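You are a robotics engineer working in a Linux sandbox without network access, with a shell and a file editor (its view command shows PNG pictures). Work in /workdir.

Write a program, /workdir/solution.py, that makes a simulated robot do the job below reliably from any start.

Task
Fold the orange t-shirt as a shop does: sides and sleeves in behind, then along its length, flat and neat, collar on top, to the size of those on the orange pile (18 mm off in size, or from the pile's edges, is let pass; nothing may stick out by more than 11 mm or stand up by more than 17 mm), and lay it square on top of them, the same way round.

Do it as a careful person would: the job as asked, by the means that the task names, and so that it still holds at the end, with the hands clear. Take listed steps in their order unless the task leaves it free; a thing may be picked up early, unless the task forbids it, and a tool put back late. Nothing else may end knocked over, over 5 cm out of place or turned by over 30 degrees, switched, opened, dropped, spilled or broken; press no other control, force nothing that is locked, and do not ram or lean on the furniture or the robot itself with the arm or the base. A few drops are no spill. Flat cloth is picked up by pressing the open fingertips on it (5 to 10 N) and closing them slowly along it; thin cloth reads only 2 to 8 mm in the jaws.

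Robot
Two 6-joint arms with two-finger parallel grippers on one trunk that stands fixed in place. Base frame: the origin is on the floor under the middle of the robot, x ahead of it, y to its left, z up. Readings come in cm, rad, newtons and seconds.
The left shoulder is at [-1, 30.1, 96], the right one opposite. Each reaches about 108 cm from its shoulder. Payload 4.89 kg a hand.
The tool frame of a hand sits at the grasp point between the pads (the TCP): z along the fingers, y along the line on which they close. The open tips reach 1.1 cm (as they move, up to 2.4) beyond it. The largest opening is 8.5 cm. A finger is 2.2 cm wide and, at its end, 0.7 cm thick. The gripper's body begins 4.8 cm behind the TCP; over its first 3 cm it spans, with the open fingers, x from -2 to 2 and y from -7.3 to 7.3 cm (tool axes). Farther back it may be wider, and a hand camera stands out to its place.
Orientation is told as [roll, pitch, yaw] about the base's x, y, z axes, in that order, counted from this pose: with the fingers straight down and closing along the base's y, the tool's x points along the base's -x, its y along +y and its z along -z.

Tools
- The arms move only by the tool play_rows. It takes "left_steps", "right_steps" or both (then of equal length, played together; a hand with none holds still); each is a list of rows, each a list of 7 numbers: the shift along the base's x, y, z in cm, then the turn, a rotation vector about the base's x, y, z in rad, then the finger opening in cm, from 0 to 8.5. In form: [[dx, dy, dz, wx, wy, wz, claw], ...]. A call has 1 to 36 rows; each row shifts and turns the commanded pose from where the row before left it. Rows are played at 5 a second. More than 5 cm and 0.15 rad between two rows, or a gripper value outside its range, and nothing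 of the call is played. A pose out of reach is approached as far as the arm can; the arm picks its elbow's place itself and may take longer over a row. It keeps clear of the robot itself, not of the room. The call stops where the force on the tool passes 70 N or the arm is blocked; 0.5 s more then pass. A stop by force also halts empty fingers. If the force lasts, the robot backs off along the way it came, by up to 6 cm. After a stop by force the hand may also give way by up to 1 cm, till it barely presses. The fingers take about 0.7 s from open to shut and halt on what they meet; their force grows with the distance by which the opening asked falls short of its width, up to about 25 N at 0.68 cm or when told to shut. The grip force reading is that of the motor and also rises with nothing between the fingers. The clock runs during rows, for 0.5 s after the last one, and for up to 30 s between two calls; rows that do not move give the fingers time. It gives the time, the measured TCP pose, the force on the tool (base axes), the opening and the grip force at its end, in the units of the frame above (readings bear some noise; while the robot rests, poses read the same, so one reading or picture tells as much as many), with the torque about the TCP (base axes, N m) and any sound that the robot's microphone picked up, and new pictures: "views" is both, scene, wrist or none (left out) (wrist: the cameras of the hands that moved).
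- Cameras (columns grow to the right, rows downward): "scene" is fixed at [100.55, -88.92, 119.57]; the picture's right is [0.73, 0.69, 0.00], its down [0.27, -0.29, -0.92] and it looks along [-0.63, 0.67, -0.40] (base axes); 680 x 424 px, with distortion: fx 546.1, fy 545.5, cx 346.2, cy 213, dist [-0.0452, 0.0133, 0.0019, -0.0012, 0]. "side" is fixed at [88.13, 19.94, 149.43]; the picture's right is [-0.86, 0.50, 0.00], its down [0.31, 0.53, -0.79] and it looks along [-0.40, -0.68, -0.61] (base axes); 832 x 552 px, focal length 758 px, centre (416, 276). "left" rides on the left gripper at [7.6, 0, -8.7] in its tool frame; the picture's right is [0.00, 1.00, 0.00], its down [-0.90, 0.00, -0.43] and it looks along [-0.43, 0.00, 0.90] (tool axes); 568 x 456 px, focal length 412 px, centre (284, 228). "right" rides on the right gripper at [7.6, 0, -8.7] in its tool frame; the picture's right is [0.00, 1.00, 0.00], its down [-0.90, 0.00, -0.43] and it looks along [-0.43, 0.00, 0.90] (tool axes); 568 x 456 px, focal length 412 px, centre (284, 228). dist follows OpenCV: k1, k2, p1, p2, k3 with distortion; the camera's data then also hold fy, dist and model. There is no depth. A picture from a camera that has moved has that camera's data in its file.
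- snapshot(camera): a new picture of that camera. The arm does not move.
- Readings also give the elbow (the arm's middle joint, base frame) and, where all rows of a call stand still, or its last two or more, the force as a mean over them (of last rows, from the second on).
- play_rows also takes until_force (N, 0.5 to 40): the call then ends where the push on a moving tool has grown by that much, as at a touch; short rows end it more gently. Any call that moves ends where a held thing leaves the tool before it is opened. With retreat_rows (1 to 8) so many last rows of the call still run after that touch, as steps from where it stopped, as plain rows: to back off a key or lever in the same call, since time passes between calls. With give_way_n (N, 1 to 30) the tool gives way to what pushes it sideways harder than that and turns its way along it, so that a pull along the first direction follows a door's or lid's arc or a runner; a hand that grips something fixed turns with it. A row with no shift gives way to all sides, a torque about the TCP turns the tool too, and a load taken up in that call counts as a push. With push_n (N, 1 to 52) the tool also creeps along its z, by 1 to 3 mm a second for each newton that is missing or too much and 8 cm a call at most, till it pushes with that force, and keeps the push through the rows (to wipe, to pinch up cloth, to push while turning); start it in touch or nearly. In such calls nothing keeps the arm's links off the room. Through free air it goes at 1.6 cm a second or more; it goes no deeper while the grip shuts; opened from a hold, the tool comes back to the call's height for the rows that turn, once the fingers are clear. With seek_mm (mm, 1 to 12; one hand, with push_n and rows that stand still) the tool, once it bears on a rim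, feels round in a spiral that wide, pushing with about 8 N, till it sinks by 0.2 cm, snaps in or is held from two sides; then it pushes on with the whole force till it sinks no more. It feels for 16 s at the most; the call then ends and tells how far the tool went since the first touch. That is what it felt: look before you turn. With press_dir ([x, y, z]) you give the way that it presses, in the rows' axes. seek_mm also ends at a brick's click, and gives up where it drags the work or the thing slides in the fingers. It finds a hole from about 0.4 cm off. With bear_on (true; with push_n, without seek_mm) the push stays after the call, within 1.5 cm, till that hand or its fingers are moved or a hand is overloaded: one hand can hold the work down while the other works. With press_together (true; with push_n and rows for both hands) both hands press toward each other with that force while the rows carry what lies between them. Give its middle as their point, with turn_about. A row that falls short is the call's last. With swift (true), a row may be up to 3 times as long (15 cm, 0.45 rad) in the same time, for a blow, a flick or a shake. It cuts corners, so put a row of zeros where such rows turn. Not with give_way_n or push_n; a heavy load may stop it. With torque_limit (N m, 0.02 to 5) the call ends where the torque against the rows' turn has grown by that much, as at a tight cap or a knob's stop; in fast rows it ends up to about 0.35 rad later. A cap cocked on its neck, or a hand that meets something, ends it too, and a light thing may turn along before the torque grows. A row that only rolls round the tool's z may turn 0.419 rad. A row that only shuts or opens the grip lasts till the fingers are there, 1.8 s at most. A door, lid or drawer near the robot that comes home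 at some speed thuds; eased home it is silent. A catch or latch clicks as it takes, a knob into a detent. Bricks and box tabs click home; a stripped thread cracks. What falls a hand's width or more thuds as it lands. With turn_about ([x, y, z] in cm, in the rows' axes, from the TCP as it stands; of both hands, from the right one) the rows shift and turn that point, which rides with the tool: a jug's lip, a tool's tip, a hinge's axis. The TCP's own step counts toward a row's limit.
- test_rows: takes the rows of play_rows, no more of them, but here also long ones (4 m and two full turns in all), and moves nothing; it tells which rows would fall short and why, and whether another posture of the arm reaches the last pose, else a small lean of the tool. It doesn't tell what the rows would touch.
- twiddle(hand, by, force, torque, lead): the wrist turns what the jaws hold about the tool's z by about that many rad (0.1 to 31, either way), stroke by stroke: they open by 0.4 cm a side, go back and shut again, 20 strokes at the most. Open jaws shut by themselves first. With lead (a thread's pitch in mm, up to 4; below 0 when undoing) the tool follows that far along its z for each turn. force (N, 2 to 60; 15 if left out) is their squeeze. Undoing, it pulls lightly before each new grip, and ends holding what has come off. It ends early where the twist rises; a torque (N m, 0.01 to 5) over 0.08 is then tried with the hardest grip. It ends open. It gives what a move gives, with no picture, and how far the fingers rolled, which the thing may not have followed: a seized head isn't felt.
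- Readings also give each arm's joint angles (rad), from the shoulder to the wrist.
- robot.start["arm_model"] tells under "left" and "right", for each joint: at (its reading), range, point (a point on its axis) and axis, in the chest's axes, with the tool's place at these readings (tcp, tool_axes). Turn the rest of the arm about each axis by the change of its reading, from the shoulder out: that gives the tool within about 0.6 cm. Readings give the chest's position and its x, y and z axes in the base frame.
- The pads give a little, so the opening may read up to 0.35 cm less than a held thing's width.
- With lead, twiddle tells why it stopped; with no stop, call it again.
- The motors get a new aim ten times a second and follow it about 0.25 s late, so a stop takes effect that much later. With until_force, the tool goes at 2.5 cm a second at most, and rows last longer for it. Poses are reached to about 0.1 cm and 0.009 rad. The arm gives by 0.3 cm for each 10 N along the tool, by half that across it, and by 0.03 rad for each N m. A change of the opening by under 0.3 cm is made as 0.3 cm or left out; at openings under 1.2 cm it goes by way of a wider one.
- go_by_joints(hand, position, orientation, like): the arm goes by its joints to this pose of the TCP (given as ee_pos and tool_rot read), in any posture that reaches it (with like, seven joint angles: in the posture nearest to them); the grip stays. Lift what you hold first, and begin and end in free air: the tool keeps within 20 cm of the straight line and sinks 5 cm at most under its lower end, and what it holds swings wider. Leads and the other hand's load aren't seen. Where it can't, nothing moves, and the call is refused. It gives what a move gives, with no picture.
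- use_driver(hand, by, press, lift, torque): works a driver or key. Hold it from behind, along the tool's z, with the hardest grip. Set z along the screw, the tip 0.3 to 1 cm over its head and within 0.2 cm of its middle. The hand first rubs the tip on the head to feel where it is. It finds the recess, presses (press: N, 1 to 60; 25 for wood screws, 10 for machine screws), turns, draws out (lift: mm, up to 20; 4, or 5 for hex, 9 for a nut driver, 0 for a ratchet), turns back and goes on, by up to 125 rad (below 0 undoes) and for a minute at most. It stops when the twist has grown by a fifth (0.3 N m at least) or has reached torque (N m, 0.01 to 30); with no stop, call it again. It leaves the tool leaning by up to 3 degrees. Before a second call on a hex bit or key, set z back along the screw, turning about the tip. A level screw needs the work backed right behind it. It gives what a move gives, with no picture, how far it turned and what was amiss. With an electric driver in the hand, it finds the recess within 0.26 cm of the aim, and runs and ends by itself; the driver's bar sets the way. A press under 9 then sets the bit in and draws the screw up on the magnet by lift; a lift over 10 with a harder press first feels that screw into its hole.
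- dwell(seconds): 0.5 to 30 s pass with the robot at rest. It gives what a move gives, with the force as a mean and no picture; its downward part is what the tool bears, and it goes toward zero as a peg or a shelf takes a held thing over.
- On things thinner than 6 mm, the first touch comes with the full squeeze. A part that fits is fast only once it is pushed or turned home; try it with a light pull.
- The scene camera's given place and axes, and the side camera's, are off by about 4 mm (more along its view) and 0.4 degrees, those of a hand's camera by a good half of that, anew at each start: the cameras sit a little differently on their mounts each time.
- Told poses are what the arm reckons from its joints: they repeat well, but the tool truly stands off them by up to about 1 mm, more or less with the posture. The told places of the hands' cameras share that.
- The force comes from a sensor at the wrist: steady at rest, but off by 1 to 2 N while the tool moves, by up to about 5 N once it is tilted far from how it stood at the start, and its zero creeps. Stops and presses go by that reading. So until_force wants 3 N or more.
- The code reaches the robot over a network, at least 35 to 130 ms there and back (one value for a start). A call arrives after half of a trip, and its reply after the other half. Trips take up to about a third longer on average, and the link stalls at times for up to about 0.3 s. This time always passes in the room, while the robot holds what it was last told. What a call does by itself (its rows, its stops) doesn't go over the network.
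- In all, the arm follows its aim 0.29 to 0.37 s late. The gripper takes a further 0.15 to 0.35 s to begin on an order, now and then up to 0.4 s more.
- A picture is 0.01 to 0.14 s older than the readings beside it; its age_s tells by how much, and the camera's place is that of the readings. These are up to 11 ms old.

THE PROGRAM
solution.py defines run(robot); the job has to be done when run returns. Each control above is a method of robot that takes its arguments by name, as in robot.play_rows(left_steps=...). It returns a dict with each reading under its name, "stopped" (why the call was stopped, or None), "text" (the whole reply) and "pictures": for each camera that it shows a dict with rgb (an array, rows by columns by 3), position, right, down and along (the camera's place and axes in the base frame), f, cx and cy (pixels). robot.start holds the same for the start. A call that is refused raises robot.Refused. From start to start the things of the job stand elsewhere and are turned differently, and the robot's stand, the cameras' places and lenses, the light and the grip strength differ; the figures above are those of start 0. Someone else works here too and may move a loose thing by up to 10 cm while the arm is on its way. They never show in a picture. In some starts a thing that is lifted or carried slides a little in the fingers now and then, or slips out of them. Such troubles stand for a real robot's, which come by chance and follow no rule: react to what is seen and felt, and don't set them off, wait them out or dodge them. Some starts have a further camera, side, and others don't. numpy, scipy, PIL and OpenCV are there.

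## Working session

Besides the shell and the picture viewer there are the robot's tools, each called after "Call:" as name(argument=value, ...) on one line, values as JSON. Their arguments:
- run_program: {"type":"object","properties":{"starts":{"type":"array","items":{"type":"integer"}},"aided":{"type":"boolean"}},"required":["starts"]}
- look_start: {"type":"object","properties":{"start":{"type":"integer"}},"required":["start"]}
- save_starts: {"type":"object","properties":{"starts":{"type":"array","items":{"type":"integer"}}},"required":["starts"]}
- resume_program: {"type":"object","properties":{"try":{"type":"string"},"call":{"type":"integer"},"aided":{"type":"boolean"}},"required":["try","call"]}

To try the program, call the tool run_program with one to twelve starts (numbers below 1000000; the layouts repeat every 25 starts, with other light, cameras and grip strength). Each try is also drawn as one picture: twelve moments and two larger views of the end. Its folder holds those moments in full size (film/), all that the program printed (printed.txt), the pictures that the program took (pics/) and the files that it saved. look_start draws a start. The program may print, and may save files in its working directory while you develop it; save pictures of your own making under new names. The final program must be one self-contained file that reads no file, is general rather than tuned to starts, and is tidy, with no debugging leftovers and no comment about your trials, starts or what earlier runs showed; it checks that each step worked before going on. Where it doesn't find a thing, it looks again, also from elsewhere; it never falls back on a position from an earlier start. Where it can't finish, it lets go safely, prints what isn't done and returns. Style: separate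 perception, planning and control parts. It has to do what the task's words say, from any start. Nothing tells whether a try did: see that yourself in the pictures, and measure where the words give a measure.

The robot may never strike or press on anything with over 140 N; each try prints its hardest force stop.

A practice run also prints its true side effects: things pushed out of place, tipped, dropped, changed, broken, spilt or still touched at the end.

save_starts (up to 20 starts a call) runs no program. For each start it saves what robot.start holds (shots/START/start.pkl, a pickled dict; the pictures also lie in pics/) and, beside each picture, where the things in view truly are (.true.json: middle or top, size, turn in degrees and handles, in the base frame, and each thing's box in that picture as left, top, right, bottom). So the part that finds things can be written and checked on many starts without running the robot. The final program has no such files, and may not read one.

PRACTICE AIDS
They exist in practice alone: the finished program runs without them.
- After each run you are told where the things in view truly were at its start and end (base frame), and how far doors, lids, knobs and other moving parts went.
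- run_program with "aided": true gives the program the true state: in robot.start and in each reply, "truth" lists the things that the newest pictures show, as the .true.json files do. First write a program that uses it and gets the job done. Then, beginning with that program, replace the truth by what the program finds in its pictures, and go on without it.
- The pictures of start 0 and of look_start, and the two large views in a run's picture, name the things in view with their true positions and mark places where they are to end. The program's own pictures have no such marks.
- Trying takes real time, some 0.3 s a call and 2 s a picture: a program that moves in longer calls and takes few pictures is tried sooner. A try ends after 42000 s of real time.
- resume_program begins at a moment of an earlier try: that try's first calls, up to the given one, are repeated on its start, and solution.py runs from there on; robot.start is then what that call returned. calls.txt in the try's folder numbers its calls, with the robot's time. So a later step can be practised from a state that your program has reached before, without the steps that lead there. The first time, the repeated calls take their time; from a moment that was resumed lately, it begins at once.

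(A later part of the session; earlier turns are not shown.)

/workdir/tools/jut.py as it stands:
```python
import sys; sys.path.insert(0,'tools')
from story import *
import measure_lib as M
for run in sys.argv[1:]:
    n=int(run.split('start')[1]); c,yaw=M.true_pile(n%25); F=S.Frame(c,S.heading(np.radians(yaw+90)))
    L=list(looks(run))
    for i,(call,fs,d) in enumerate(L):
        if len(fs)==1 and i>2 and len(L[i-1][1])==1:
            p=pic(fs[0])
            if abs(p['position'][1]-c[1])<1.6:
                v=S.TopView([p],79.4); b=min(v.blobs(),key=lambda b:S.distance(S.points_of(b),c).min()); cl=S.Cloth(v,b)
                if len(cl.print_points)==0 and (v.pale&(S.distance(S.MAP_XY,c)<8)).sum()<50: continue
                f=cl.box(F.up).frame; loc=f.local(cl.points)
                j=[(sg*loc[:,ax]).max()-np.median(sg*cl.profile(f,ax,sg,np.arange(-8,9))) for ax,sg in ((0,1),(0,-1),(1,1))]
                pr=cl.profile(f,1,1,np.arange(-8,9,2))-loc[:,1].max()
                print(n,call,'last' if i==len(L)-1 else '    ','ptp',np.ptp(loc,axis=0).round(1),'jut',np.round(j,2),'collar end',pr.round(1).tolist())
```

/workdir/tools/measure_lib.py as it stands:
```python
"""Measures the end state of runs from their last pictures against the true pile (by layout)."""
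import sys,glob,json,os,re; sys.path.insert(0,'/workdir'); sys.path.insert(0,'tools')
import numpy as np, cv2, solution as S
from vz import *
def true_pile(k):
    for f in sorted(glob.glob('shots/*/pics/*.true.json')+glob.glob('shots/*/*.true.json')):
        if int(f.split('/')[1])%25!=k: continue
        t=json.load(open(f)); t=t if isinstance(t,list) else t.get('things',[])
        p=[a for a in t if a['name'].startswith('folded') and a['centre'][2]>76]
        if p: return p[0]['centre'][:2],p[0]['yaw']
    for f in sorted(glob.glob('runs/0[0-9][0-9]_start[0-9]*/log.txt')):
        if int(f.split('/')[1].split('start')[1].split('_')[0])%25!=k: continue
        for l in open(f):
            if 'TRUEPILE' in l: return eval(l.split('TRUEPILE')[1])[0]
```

Call:
run_program(starts=[325,331,337,333,326,327,324,328,329,330,332,334])

```text
start 325: the program ran to its end; ended at 1115 s after 521 calls; force stops 0; side effects: none; picture: runs/049_start325/film.png
truly, at the start (base frame, cm): orange t-shirt middle [75.2, -42.0, 77.5], its own corners (two of the hem, then the upper outer ends) [[67.1, -41.9, 74.2], [74.6, -39.8, 74.1], [77.1, -51.9, 74.1], [68.9, -34.9, 74.3]], the middle of its top edge [84.6, -47.0, 74.2], 17% lying open
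truly, at the end (base frame, cm): orange t-shirt middle [77.9, -78.9, 79.2], its own corners (two of the hem, then the upper outer ends) [[89.6, -72.5, 78.7], [91.1, -80.0, 79.4], [74.3, -76.3, 79.0], [79.8, -83.8, 79.5]], the middle of its top edge [88.8, -75.3, 79.6], 27% lying open
Attempt 1 fell short: it overhangs the pile.
The shirt lies folded on the pile.

start 331: the program ran to its end; ended at 982 s after 442 calls; force stops 0; side effects: none; picture: runs/049_start331/film.png
truly, at the start (base frame, cm): orange t-shirt middle [77.6, 9.5, 77.5], its own corners (two of the hem, then the upper outer ends) [[69.8, 7.4, 74.2], [76.5, 11.6, 74.1], [82.3, 0.7, 74.1], [69.5, 14.5, 74.3]], the middle of its top edge [88.0, 7.5, 74.2], 17% lying open; folded orange t-shirt middle [82.5, -29.9, 77.1], turned -84.0 degrees
truly, at the end (base frame, cm): orange t-shirt middle [82.0, -30.5, 79.2], its own corners (two of the hem, then the upper outer ends) [[93.0, -26.3, 79.4], [93.6, -34.9, 79.1], [81.7, -27.8, 79.3], [84.8, -33.5, 79.8]], the middle of its top edge [92.9, -29.4, 79.6], 27% lying open
Attempt 1 fell short: the hem is crooked.
Attempt 2 fell short: the size is wrong.
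The shirt lies folded on the pile.

start 337: the program ran to its end; ended at 891 s after 428 calls; force stops 0; side effects: none; picture: runs/049_start337/film.png
truly, at the start (base frame, cm): orange t-shirt middle [78.1, 22.9, 77.5], its own corners (two of the hem, then the upper outer ends) [[70.5, 20.3, 74.2], [76.9, 24.8, 74.1], [83.3, 14.3, 74.1], [69.8, 27.4, 74.3]], the middle of its top edge [88.7, 21.5, 74.2], 17% lying open; folded orange t-shirt middle [80.7, -10.3, 77.1], turned -65.0 degrees; folded orange t-shirt middle [81.5, -9.5, 75.0], turned -67.0 degrees
truly, at the end (base frame, cm): orange t-shirt middle [79.6, -11.3, 79.2], its own corners (two of the hem, then the upper outer ends) [[89.5, -1.6, 78.6], [93.6, -11.3, 79.6], [77.0, -10.7, 78.7], [84.2, -14.3, 79.2]], the middle of its top edge [89.8, -6.0, 78.9], 30% lying open
Attempt 1 fell short: the shirt would not lie flat.
The shirt lies folded on the pile.

start 333: the program ran to its end; ended at 887 s after 415 calls; force stops 0; side effects: none; picture: runs/049_start333/film.png
truly, at the start (base frame, cm): orange t-shirt middle [53.0, 13.8, 77.5], its own corners (two of the hem, then the upper outer ends) [[45.4, 10.9, 74.2], [51.6, 15.7, 74.1], [58.5, 5.4, 74.1], [44.5, 18.0, 74.3]], the middle of its top edge [63.6, 12.8, 74.2], 17% lying open; folded orange t-shirt middle [41.6, -20.6, 77.1], turned -92.0 degrees; folded orange t-shirt middle [42.5, -20.5, 75.0], turned -95.0 degrees
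truly, at the end (base frame, cm): orange t-shirt middle [40.8, -20.2, 79.1], its own corners (two of the hem, then the upper outer ends) [[53.0, -15.9, 79.2], [52.0, -26.4, 79.5], [41.5, -16.2, 79.1], [42.8, -26.4, 79.4]], the middle of its top edge [52.0, -20.2, 78.9], 29% lying open; folded orange t-shirt middle [41.7, -20.6, 77.1], turned -92.0 degrees; folded orange t-shirt middle [42.5, -20.5, 75.0], turned -95.0 degrees
Attempt 1 fell short: a part stands up.
The shirt lies folded on the pile.

start 326: the program ran to its end; ended at 1229 s after 537 calls; force stops 0; side effects: none; picture: runs/049_start326/film.png
truly, at the start (base frame, cm): orange t-shirt middle [61.3, 6.3, 77.5], its own corners (two of the hem, then the upper outer ends) [[53.9, 9.4, 74.2], [61.6, 8.5, 74.1], [59.4, -3.6, 74.1], [58.1, 15.2, 74.3]], the middle of its top edge [68.2, -1.8, 74.2], 17% lying open; folded orange t-shirt middle [59.0, -34.4, 77.1], turned -112.0 degrees; folded orange t-shirt middle [60.0, -34.1, 75.0], turned -115.0 degrees
truly, at the end (base frame, cm): orange t-shirt middle [57.9, -33.2, 79.1], its own corners (two of the hem, then the upper outer ends) [[71.5, -36.1, 79.1], [67.4, -43.4, 79.4], [61.5, -30.1, 79.0], [55.5, -38.1, 79.5]], the middle of its top edge [68.2, -36.0, 78.8], 29% lying open; folded orange t-shirt middle [59.0, -34.4, 77.1], turned -112.0 degrees
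Attempt 1 fell short: a part sticks out.
The shirt lies folded on the pile.

start 327: the program ran to its end; ended at 399 s after 187 calls; force stops 0; side effects: none; picture: runs/049_start327/film.png
truly, at the start (base frame, cm): orange t-shirt middle [52.3, 17.0, 77.5], its own corners (two of the hem, then the upper outer ends) [[44.3, 16.1, 74.2], [51.5, 19.1, 74.1], [55.5, 7.5, 74.1], [45.2, 23.2, 74.3]], the middle of its top edge [62.3, 13.3, 74.2], 17% lying open; folded orange t-shirt middle [55.5, -30.7, 77.1], turned -73.0 degrees; folded orange t-shirt middle [56.5, -29.4, 75.0], turned -75.0 degrees
truly, at the end (base frame, cm): orange t-shirt middle [54.1, -30.6, 79.2], its own corners (two of the hem, then the upper outer ends) [[64.6, -24.0, 79.2], [64.7, -31.4, 79.6], [54.2, -27.6, 78.6], [56.7, -35.4, 79.5]], the middle of its top edge [64.6, -26.3, 78.9], 28% lying open; folded orange t-shirt middle [55.5, -30.7, 77.1], turned -73.0 degrees
The shirt lies folded on the pile.

start 324: the program ran to its end; ended at 384 s after 177 calls; force stops 0; side effects: none; picture: runs/049_start324/film.png
truly, at the start (base frame, cm): orange t-shirt middle [52.2, 9.2, 77.5], its own corners (two of the hem, then the upper outer ends) [[44.9, 12.6, 74.2], [52.6, 11.5, 74.1], [50.0, -0.6, 74.1], [49.3, 18.2, 74.3]], the middle of its top edge [58.8, 0.9, 74.2], 17% lying open; folded orange t-shirt middle [46.7, -22.4, 77.1], turned -98.0 degrees; folded orange t-shirt middle [47.6, -22.8, 75.0], turned -100.0 degrees
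truly, at the end (base frame, cm): orange t-shirt middle [45.7, -21.9, 79.2], its own corners (two of the hem, then the upper outer ends) [[58.4, -18.7, 79.2], [56.3, -26.0, 78.8], [50.6, -18.2, 79.9], [45.1, -24.6, 79.3]], the middle of its top edge [56.6, -22.6, 78.9], 28% lying open; folded orange t-shirt middle [46.7, -22.4, 77.1], turned -98.0 degrees; folded orange t-shirt middle [47.6, -22.8, 75.0], turned -100.0 degrees
The shirt lies folded on the pile.

start 328: the program ran to its end; ended at 457 s after 206 calls; force stops 0; side effects: none; picture: runs/049_start328/film.png
truly, at the start (base frame, cm): orange t-shirt middle [63.6, -10.2, 77.5], its own corners (two of the hem, then the upper outer ends) [[55.7, -8.2, 74.2], [63.6, -7.9, 74.1], [63.2, -20.2, 74.1], [59.1, -1.9, 74.3]], the middle of its top edge [71.6, -17.2, 74.2], 17% lying open; folded orange t-shirt middle [57.2, -37.0, 77.1], turned -99.0 degrees; folded orange t-shirt middle [58.2, -37.4, 75.0], turned -101.0 degrees
truly, at the end (base frame, cm): orange t-shirt middle [56.4, -36.5, 79.2], its own corners (two of the hem, then the upper outer ends) [[69.7, -33.0, 79.2], [67.4, -43.2, 79.0], [58.6, -31.0, 79.5], [56.2, -38.7, 78.6]], the middle of its top edge [67.1, -38.4, 79.3], 29% lying open; folded orange t-shirt middle [57.2, -37.0, 77.1], turned -99.0 degrees
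The shirt lies folded on the pile.

start 329: the program ran to its end; ended at 418 s after 188 calls; force stops 0; side effects: none; picture: runs/049_start329/film.png
truly, at the start (base frame, cm): orange t-shirt middle [57.4, -4.6, 77.5], its own corners (two of the hem, then the upper outer ends) [[49.4, -3.3, 74.2], [57.1, -2.3, 74.1], [58.0, -14.6, 74.1], [52.1, 3.3, 74.3]], the middle of its top edge [66.1, -10.7, 74.2], 17% lying open; folded orange t-shirt middle [49.4, -38.6, 77.1], turned -85.0 degrees; folded orange t-shirt middle [50.7, -37.8, 75.0], turned -88.0 degrees
truly, at the end (base frame, cm): orange t-shirt middle [48.1, -39.3, 79.2], its own corners (two of the hem, then the upper outer ends) [[59.9, -31.9, 79.4], [61.4, -41.3, 78.5], [47.9, -34.1, 79.5], [49.0, -42.6, 79.2]], the middle of its top edge [59.0, -37.4, 79.7], 28% lying open; folded orange t-shirt middle [49.5, -38.6, 77.1], turned -85.0 degrees
The shirt lies folded on the pile.

start 330: the program ran to its end; ended at 472 s after 216 calls; force stops 0; side effects: none; picture: runs/049_start330/film.png
truly, at the start (base frame, cm): orange t-shirt middle [53.8, 8.0, 77.5], its own corners (two of the hem, then the upper outer ends) [[45.8, 8.1, 74.2], [53.3, 10.2, 74.1], [55.9, -1.8, 74.1], [47.5, 15.0, 74.3]], the middle of its top edge [63.3, 3.1, 74.2], 17% lying open; folded orange t-shirt middle [49.9, -28.7, 77.1], turned -80.0 degrees; folded orange t-shirt middle [51.1, -27.5, 75.0], turned -83.0 degrees
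truly, at the end (base frame, cm): orange t-shirt middle [48.5, -28.7, 79.1], its own corners (two of the hem, then the upper outer ends) [[60.1, -22.9, 78.7], [61.9, -33.8, 79.1], [47.0, -27.6, 79.4], [49.0, -33.1, 79.1]], the middle of its top edge [60.4, -27.7, 79.0], 29% lying open; folded orange t-shirt middle [49.9, -28.7, 77.1], turned -80.0 degrees; folded orange t-shirt middle [51.1, -27.5, 75.0], turned -83.0 degrees
The shirt lies folded on the pile.

start 332: the program ran to its end; ended at 1309 s after 553 calls; force stops 0; side effects: none; picture: runs/049_start332/film.png
truly, at the start (base frame, cm): orange t-shirt middle [52.0, 10.2, 77.5], its own corners (two of the hem, then the upper outer ends) [[44.8, 13.8, 74.2], [52.5, 12.4, 74.1], [49.6, 0.5, 74.1], [49.4, 19.3, 74.3]], the middle of its top edge [58.4, 1.7, 74.2], 18% lying open; folded orange t-shirt middle [50.9, -16.0, 77.1], turned -117.0 degrees; folded orange t-shirt middle [51.9, -15.5, 75.0], turned -120.0 degrees
truly, at the end (base frame, cm): orange t-shirt middle [49.7, -15.2, 79.3], its own corners (two of the hem, then the upper outer ends) [[63.3, -16.9, 79.4], [59.9, -23.5, 80.1], [53.8, -10.8, 79.6], [45.8, -13.8, 79.2]], the middle of its top edge [58.5, -21.2, 78.9], 27% lying open; folded orange t-shirt middle [50.9, -16.0, 77.1], turned -117.0 degrees; folded orange t-shirt middle [51.9, -15.5, 75.0], turned -120.0 degrees
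Attempt 1 fell short: the size is wrong.
Attempt 2 fell short: the left fold is crooked.
The shirt lies folded on the pile.

start 334: the program ran to its end; ended at 620 s after 265 calls; force stops 0; side effects: none; picture: runs/049_start334/film.png
truly, at the start (base frame, cm): orange t-shirt middle [61.1, 13.0, 77.5], its own corners (two of the hem, then the upper outer ends) [[53.0, 13.3, 74.2], [60.6, 15.3, 74.1], [62.9, 3.2, 74.1], [54.9, 20.2, 74.3]], the middle of its top edge [70.4, 8.0, 74.2], 17% lying open; folded orange t-shirt middle [65.1, -18.1, 77.1], turned -109.0 degrees; folded orange t-shirt middle [66.1, -18.0, 75.0], turned -111.0 degrees
truly, at the end (base frame, cm): orange t-shirt middle [63.7, -17.2, 79.2], its own corners (two of the hem, then the upper outer ends) [[75.9, -18.3, 79.8], [73.1, -24.6, 78.8], [67.6, -13.9, 79.2], [63.2, -23.0, 79.6]], the middle of its top edge [73.8, -20.5, 79.9], 27% lying open
The shirt lies folded on the pile.
```

```bash
cd /workdir && mkdir -p old/final_049 && cp solution.py old/final_049/ && cp -r dev old/final_049/ && python3 tools/measure.py runs/049_start* 2>&1 | tail -40; python3 tools/jut.py runs/049_start* | grep last
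```

```text
324 size [21.  23.6] turn 1.8 edges(L,R,collar,fold) median [ 0.  -0.4 -1.4 -0.4] max [ 0.3 -0.2 -0.7  0.2] own stick 0.3 top 80.1 peak 80.9
325 size [20.  24.2] turn 5.7 edges(L,R,collar,fold) median [-0.5 -1.   2.4 -5.1] max [ 0.4 -0.7  3.3 -3.5] own stick 0.3 top 80.1 peak 80.5
326 size [21.2 25.1] turn -0.6 edges(L,R,collar,fold) median [ 0.6 -0.8 -1.2 -0.8] max [ 0.6 -0.6 -0.2  0.9] own stick 0.2 top 80.0 peak 80.7
327 size [21.3 24.1] turn 0.8 edges(L,R,collar,fold) median [ 0.5 -0.8 -1.8  0.6] max [ 0.6 -0.5 -1.2  0.8] own stick 0.2 top 80.0 peak 80.6
328 size [21.6 24.3] turn 0.5 edges(L,R,collar,fold) median [ 0.4 -0.2 -0.3 -1.3] max [ 0.6 -0.1  0.4 -0.4] own stick 0.2 top 80.2 peak 80.8
329 size [21.2 24.1] turn 2.7 edges(L,R,collar,fold) median [-0.8  0.5 -1.5 -0.4] max [-0.5  0.9 -0.1  0.4] own stick 0.2 top 80.2 peak 80.9
330 size [21.9 24.2] turn -1.2 edges(L,R,collar,fold) median [ 0.   0.3 -1.6 -0.6] max [ 0.6  0.5 -0.7  0.7] own stick 0.3 top 79.5 peak 80.2
331 size [21.4 24.1] turn -0.1 edges(L,R,collar,fold) median [-0.8  0.7 -1.1 -0.1] max [-0.6  0.8 -0.4  0.1] own stick 0.2 top 80.4 peak 80.9
332 size [20.  24.1] turn -1.1 edges(L,R,collar,fold) median [-1.  -0.6 -0.7 -1. ] max [-0.9 -0.4 -0.5  0. ] own stick 0.4 top 80.3 peak 81.1
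333 size [21.5 24.5] turn 1.8 edges(L,R,collar,fold) median [-0.  -0.  -1.1 -0. ] max [ 0.4  0.2 -0.2  0.1] own stick 0.5 top 80.1 peak 80.9
334 size [20.8 24.3] turn 0.5 edges(L,R,collar,fold) median [-0.3 -0.5 -2.   0.4] max [-0.  -0.3 -1.2  1.1] own stick 0.3 top 80.3 peak 81.0
337 size [21.3 23.9] turn 1.5 edges(L,R,collar,fold) median [-0.1 -0.2 -1.3 -3.1] max [ 0.2  0.4 -1.   0.3] own stick 0.6 top 79.8 peak 80.8
324 176 last ptp [21.4 23.6] jut [0.13 0.26 0.59] collar end [-0.6, -0.4, -0.3, -0.8, -0.8, -0.7, -0.4, -0.4, -0.2]
325 520 last ptp [20.5 24.2] jut [0.23 0.36 0.67] collar end [-1.1, -0.2, -0.7, -1.3, -1.4, -0.8, -0.4, -0.3, -0.6]
327 186 last ptp [21.6 24.1] jut [0.1  0.25 0.67] collar end [-1.2, -0.7, -0.3, -0.9, -1.0, -0.7, -0.5, 0.0, -0.3]
328 205 last ptp [21.9 24.3] jut [0.2  0.1  0.58] collar end [-0.3, 0.0, -0.7, -1.3, -1.3, -1.2, -0.4, -0.6, -0.6]
329 187 last ptp [21.5 24.1] jut [0.2  0.13 0.88] collar end [-0.3, -0.1, 0.0, -1.2, -1.6, -1.1, -1.1, -0.4, -0.9]
330 215 last ptp [22.5 24.2] jut [0.33 0.28 0.75] collar end [-0.8, -0.6, -1.1, -1.4, -1.4, -1.1, -0.0, -0.4, -0.7]
331 441 last ptp [21.8 24.1] jut [0.25 0.13 0.73] collar end [-0.5, -0.0, -0.4, -0.9, -1.4, -1.2, -0.7, -0.1, -0.9]
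332 552 last ptp [20.4 24.1] jut [0.12 0.35 0.23] collar end [0.0, -0.3, -0.2, -0.3, -0.9, -0.4, -0.2, -0.1, -0.5]
333 414 last ptp [22.2 24.5] jut [0.49 0.22 0.99] collar end [-1.0, -1.0, -1.2, -2.0, -2.0, -1.5, -0.7, -0.0, -0.5]
334 264 last ptp [21.2 24.3] jut [0.31 0.08 0.94] collar end [-1.6, -1.1, -0.9, -1.2, -1.1, -0.8, -0.6, -0.2, -0.2]
```

View /workdir/view/m.jpg

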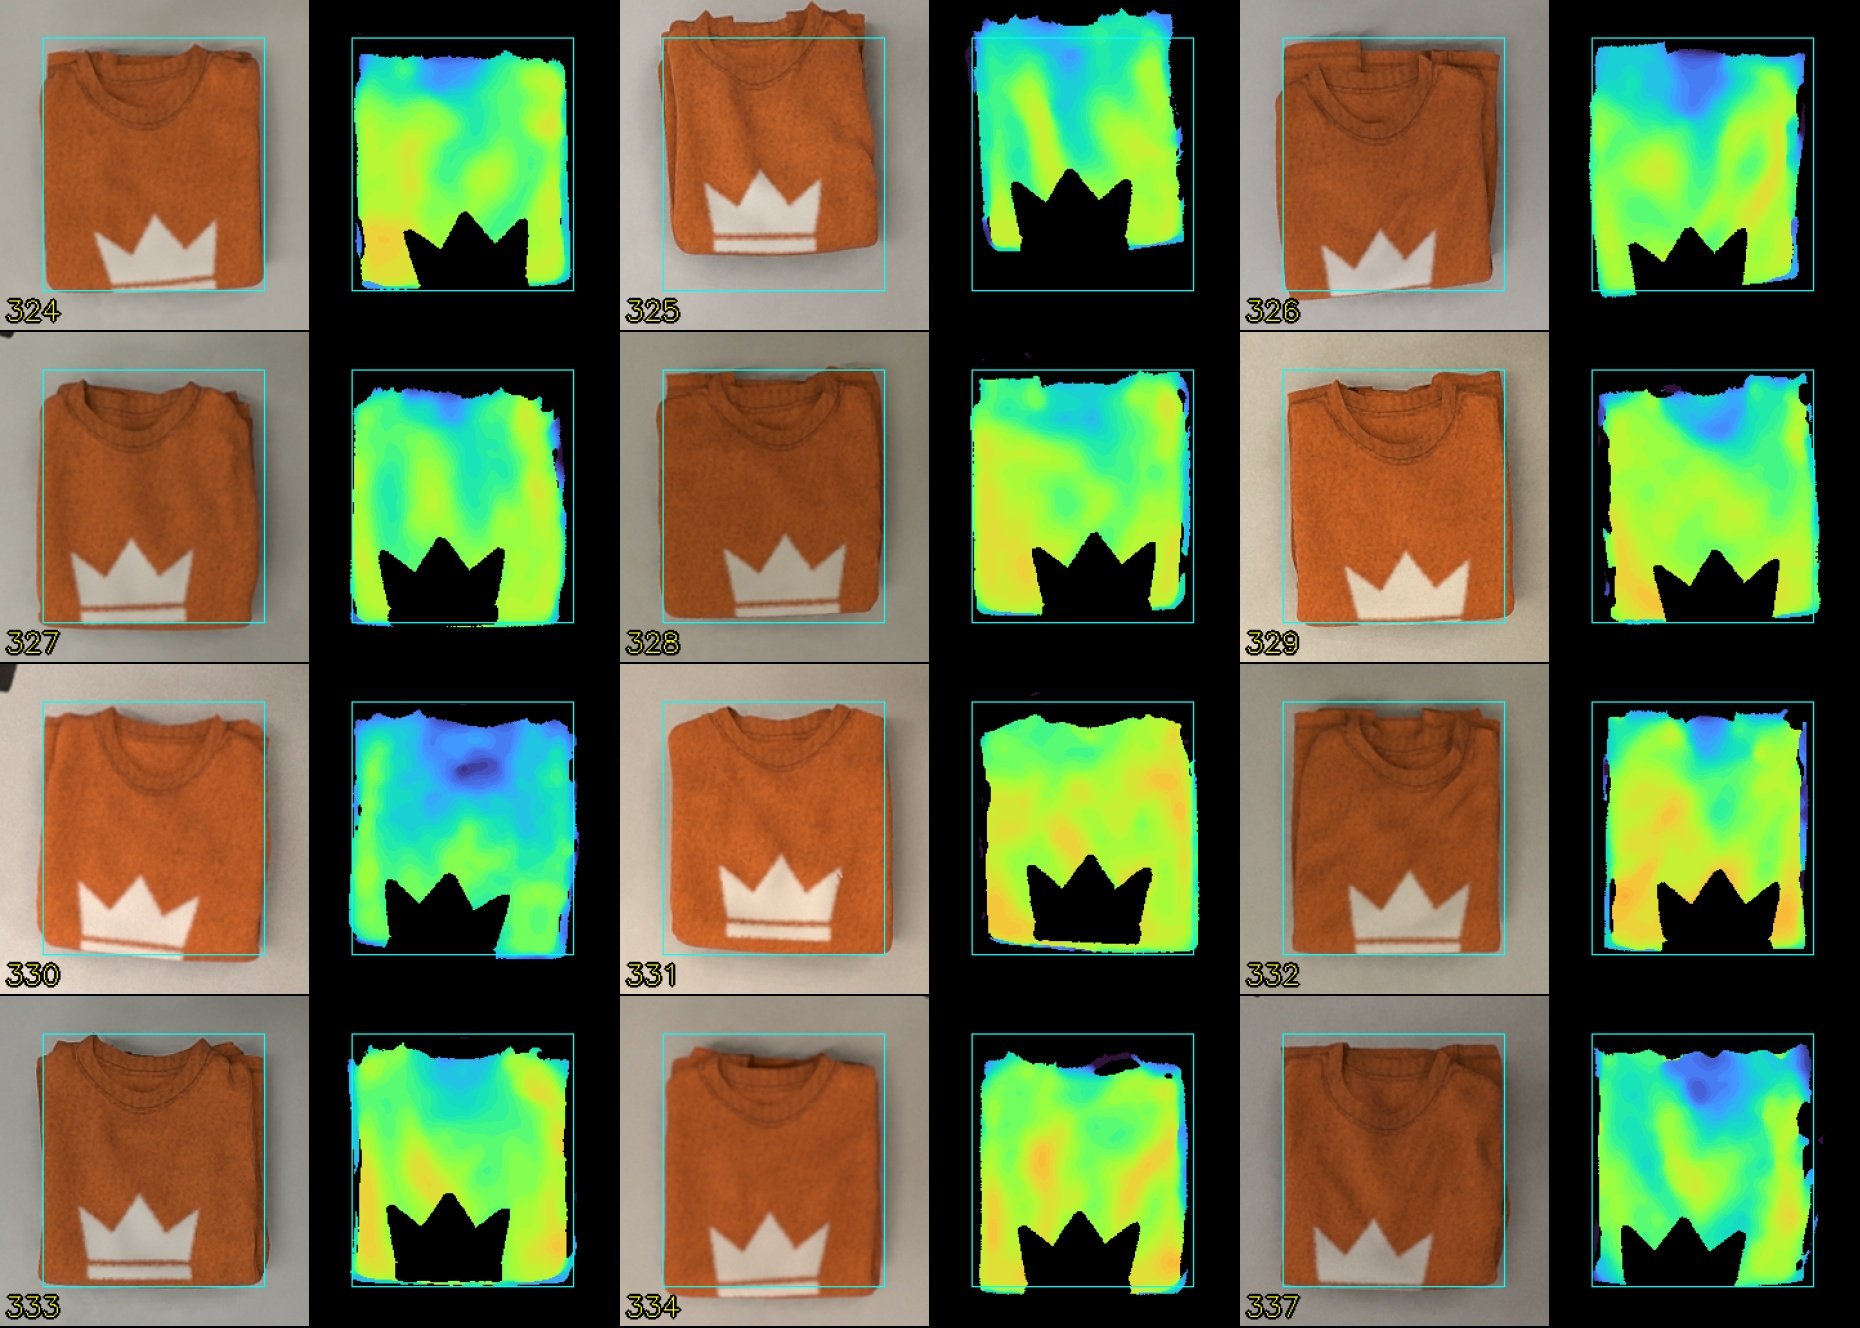

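View /workdir/runs/049_start325/film.png

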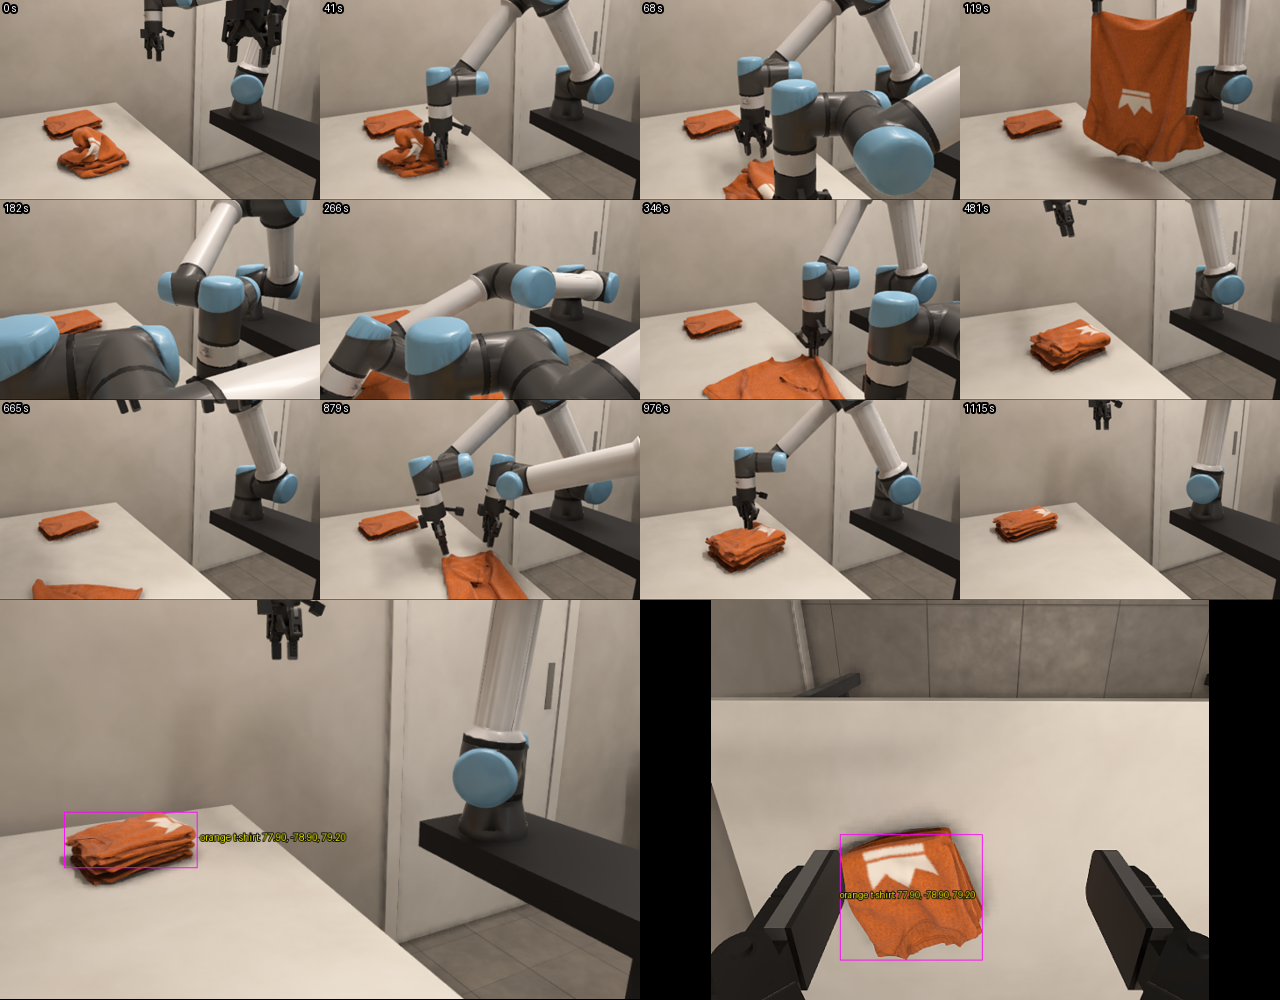

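```bash
cd /workdir && for n in 325 326 331 332 333 337; do echo == $n; python3 tools/story.py runs/049_start$n > runs/049_start$n/story.txt; grep -c look runs/049_start$n/story.txt; done; cut -c1-170 runs/049_start337/story.txt; cat tools/sel.py; python3 tools/sel.py 7 300 runs/049_start337/raw*.png
```

```text
== 325
25
== 326
28
== 331
27
== 332
37
== 333
17
== 337
30
look 1 call 6 0 []
pile 1 call 14 7 [3.5, 5.0, 2.4, 3.9, 3.4, 2.1, 2.2]
look 2 call 20 1 [2.2]
look 3 call 35 10 [3.4, 3.1, 2.1, 1.3, 6.5, 6.4, 5.2, 3.4, 2.3, 3.9]
look 4 call 50 10 [5.1, 2.1, 1.4, 2.7, 4.0, 2.3, 4.1, 6.8, 2.3, 3.9]
look 5 call 56 1 [1.4]
look 6 call 72 11 [11.8, 2.1, 1.3, 1.3, 6.6, 7.3, 2.4, 4.7, 2.1, 2.4, 4.5]
look 7 call 78 1 [1.5]
look 8 call 93 10 [4.2, 2.1, 1.4, 6.5, 4.7, 3.0, 4.4, 2.5, 2.4, 3.5]
look 9 call 99 1 [1.3]
look 10 call 113 9 [10.2, 2.1, 1.3, 2.9, 5.9, 6.3, 3.4, 2.3, 3.3]
look 11 call 127 9 [9.6, 2.1, 1.3, 2.2, 5.5, 5.5, 2.3, 2.3, 3.5]
look 12 call 141 9 [9.0, 2.1, 1.3, 2.2, 5.5, 5.4, 7.1, 2.3, 3.3]
look 13 call 156 10 [9.1, 2.1, 1.4, 6.3, 5.0, 1.6, 5.0, 2.5, 2.3, 3.9]
look 14 call 171 10 [2.7, 3.1, 2.1, 1.3, 3.2, 5.3, 5.3, 6.7, 2.4, 3.7]
look 15 call 186 10 [5.5, 2.2, 1.3, 6.3, 4.1, 2.2, 4.1, 6.7, 2.4, 3.9]
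look 16 call 192 1 [1.3]
look 17 call 198 1 [1.5]
look 18 call 213 10 [12.6, 2.1, 1.4, 6.4, 6.4, 1.1, 5.1, 2.3, 2.3, 4.4]
look 19 call 228 10 [4.6, 2.5, 1.3, 3.3, 5.7, 2.0, 4.2, 2.5, 2.3, 4.6]
look 20 call 234 1 [1.5]
look 21 call 240 1 [1.6]
look 22 call 255 10 [9.5, 2.1, 1.3, 1.6, 4.5, 1.3, 4.7, 2.3, 2.4, 4.5]
look 23 call 261 1 [1.5]
look 24 call 267 1 [1.4]
look 25 call 281 9 [10.8, 2.1, 1.3, 1.5, 6.4, 5.1, 2.0, 2.3, 4.2]
look 26 call 287 1 [1.5]
look 27 call 302 10 [9.9, 2.3, 1.3, 11.1, 4.1, 1.4, 3.9, 2.0, 2.3, 4.7]
look 28 call 315 8 [4.7, 2.1, 1.3, 1.5, 3.4, 7.1, 2.3, 4.3]
look 29 call 329 9 [3.9, 2.1, 1.3, 1.5, 3.2, 2.7, 2.8, 2.5, 3.5]
look 30 call 342 8 [3.9, 2.1, 1.3, 2.2, 3.8, 1.9, 2.5, 3.4]
pile 30 call 345 2 [3.1, 1.9]
pile 30 call 356 10 [5.6, 2.1, 1.3, 2.4, 6.3, 3.4, 4.3, 2.1, 4.7, 4.1]
pile 30 call 391 28 [3.1, 2.7, 2.0, 1.5, 2.5, 1.9, 2.1, 2.5, 1.9, 2.0, 2.4, 1.9, 1.7, 2.4, 1.9, 2.1, 2.7, 1.9, 1.6, 2.7, 1.9, 1.9, 2.7, 1.9, 1.6, 2.8, 1.9, 2.7]
pile 30 call 406 10 [3.3, 2.3, 1.9, 1.7, 2.3, 2.0, 1.5, 2.3, 1.9, 2.5]
pile 30 call 421 10 [3.3, 2.1, 1.9, 1.8, 2.2, 1.9, 1.9, 2.2, 1.9, 2.3]
import sys; sys.path.insert(0,'tools')
from vz import *
# usage: sel.py cols height files...  : crops round the shirt
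cols,h=int(sys.argv[1]),int(sys.argv[2]); ims=[]
for f in sys.argv[3:]:
    im=cv2.imread(f)[...,::-1]
    if im.shape[:2]==(448,832):
        r_,g_=im[...,0].astype(int),im[...,1].astype(int); m=(r_-g_>0.25*(r_+g_))&(r_>40)
        n,lab,st,ce=cv2.connectedComponentsWithStats(m.astype(np.uint8))
        ok=[i for i in range(1,n) if st[i,4]>2500]
        i=min(ok,key=lambda i:ce[i,0]); c=int(np.clip(st[i,0]+st[i,2]/2-130,0,832-260)); r=int(np.clip(st[i,1]+st[i,3]/2-130,0,448-260))
        im=cv2.resize(im[r:r+260,c:c+260],None,fx=2,fy=2,interpolation=cv2.INTER_CUBIC)
    ims.append(label(im,f.split('/')[1][:3]+' '+f.split('/')[1][9:]+' '+os.path.basename(f)[3:-4]))
save('view/m.jpg',tile(ims,cols,h))
```

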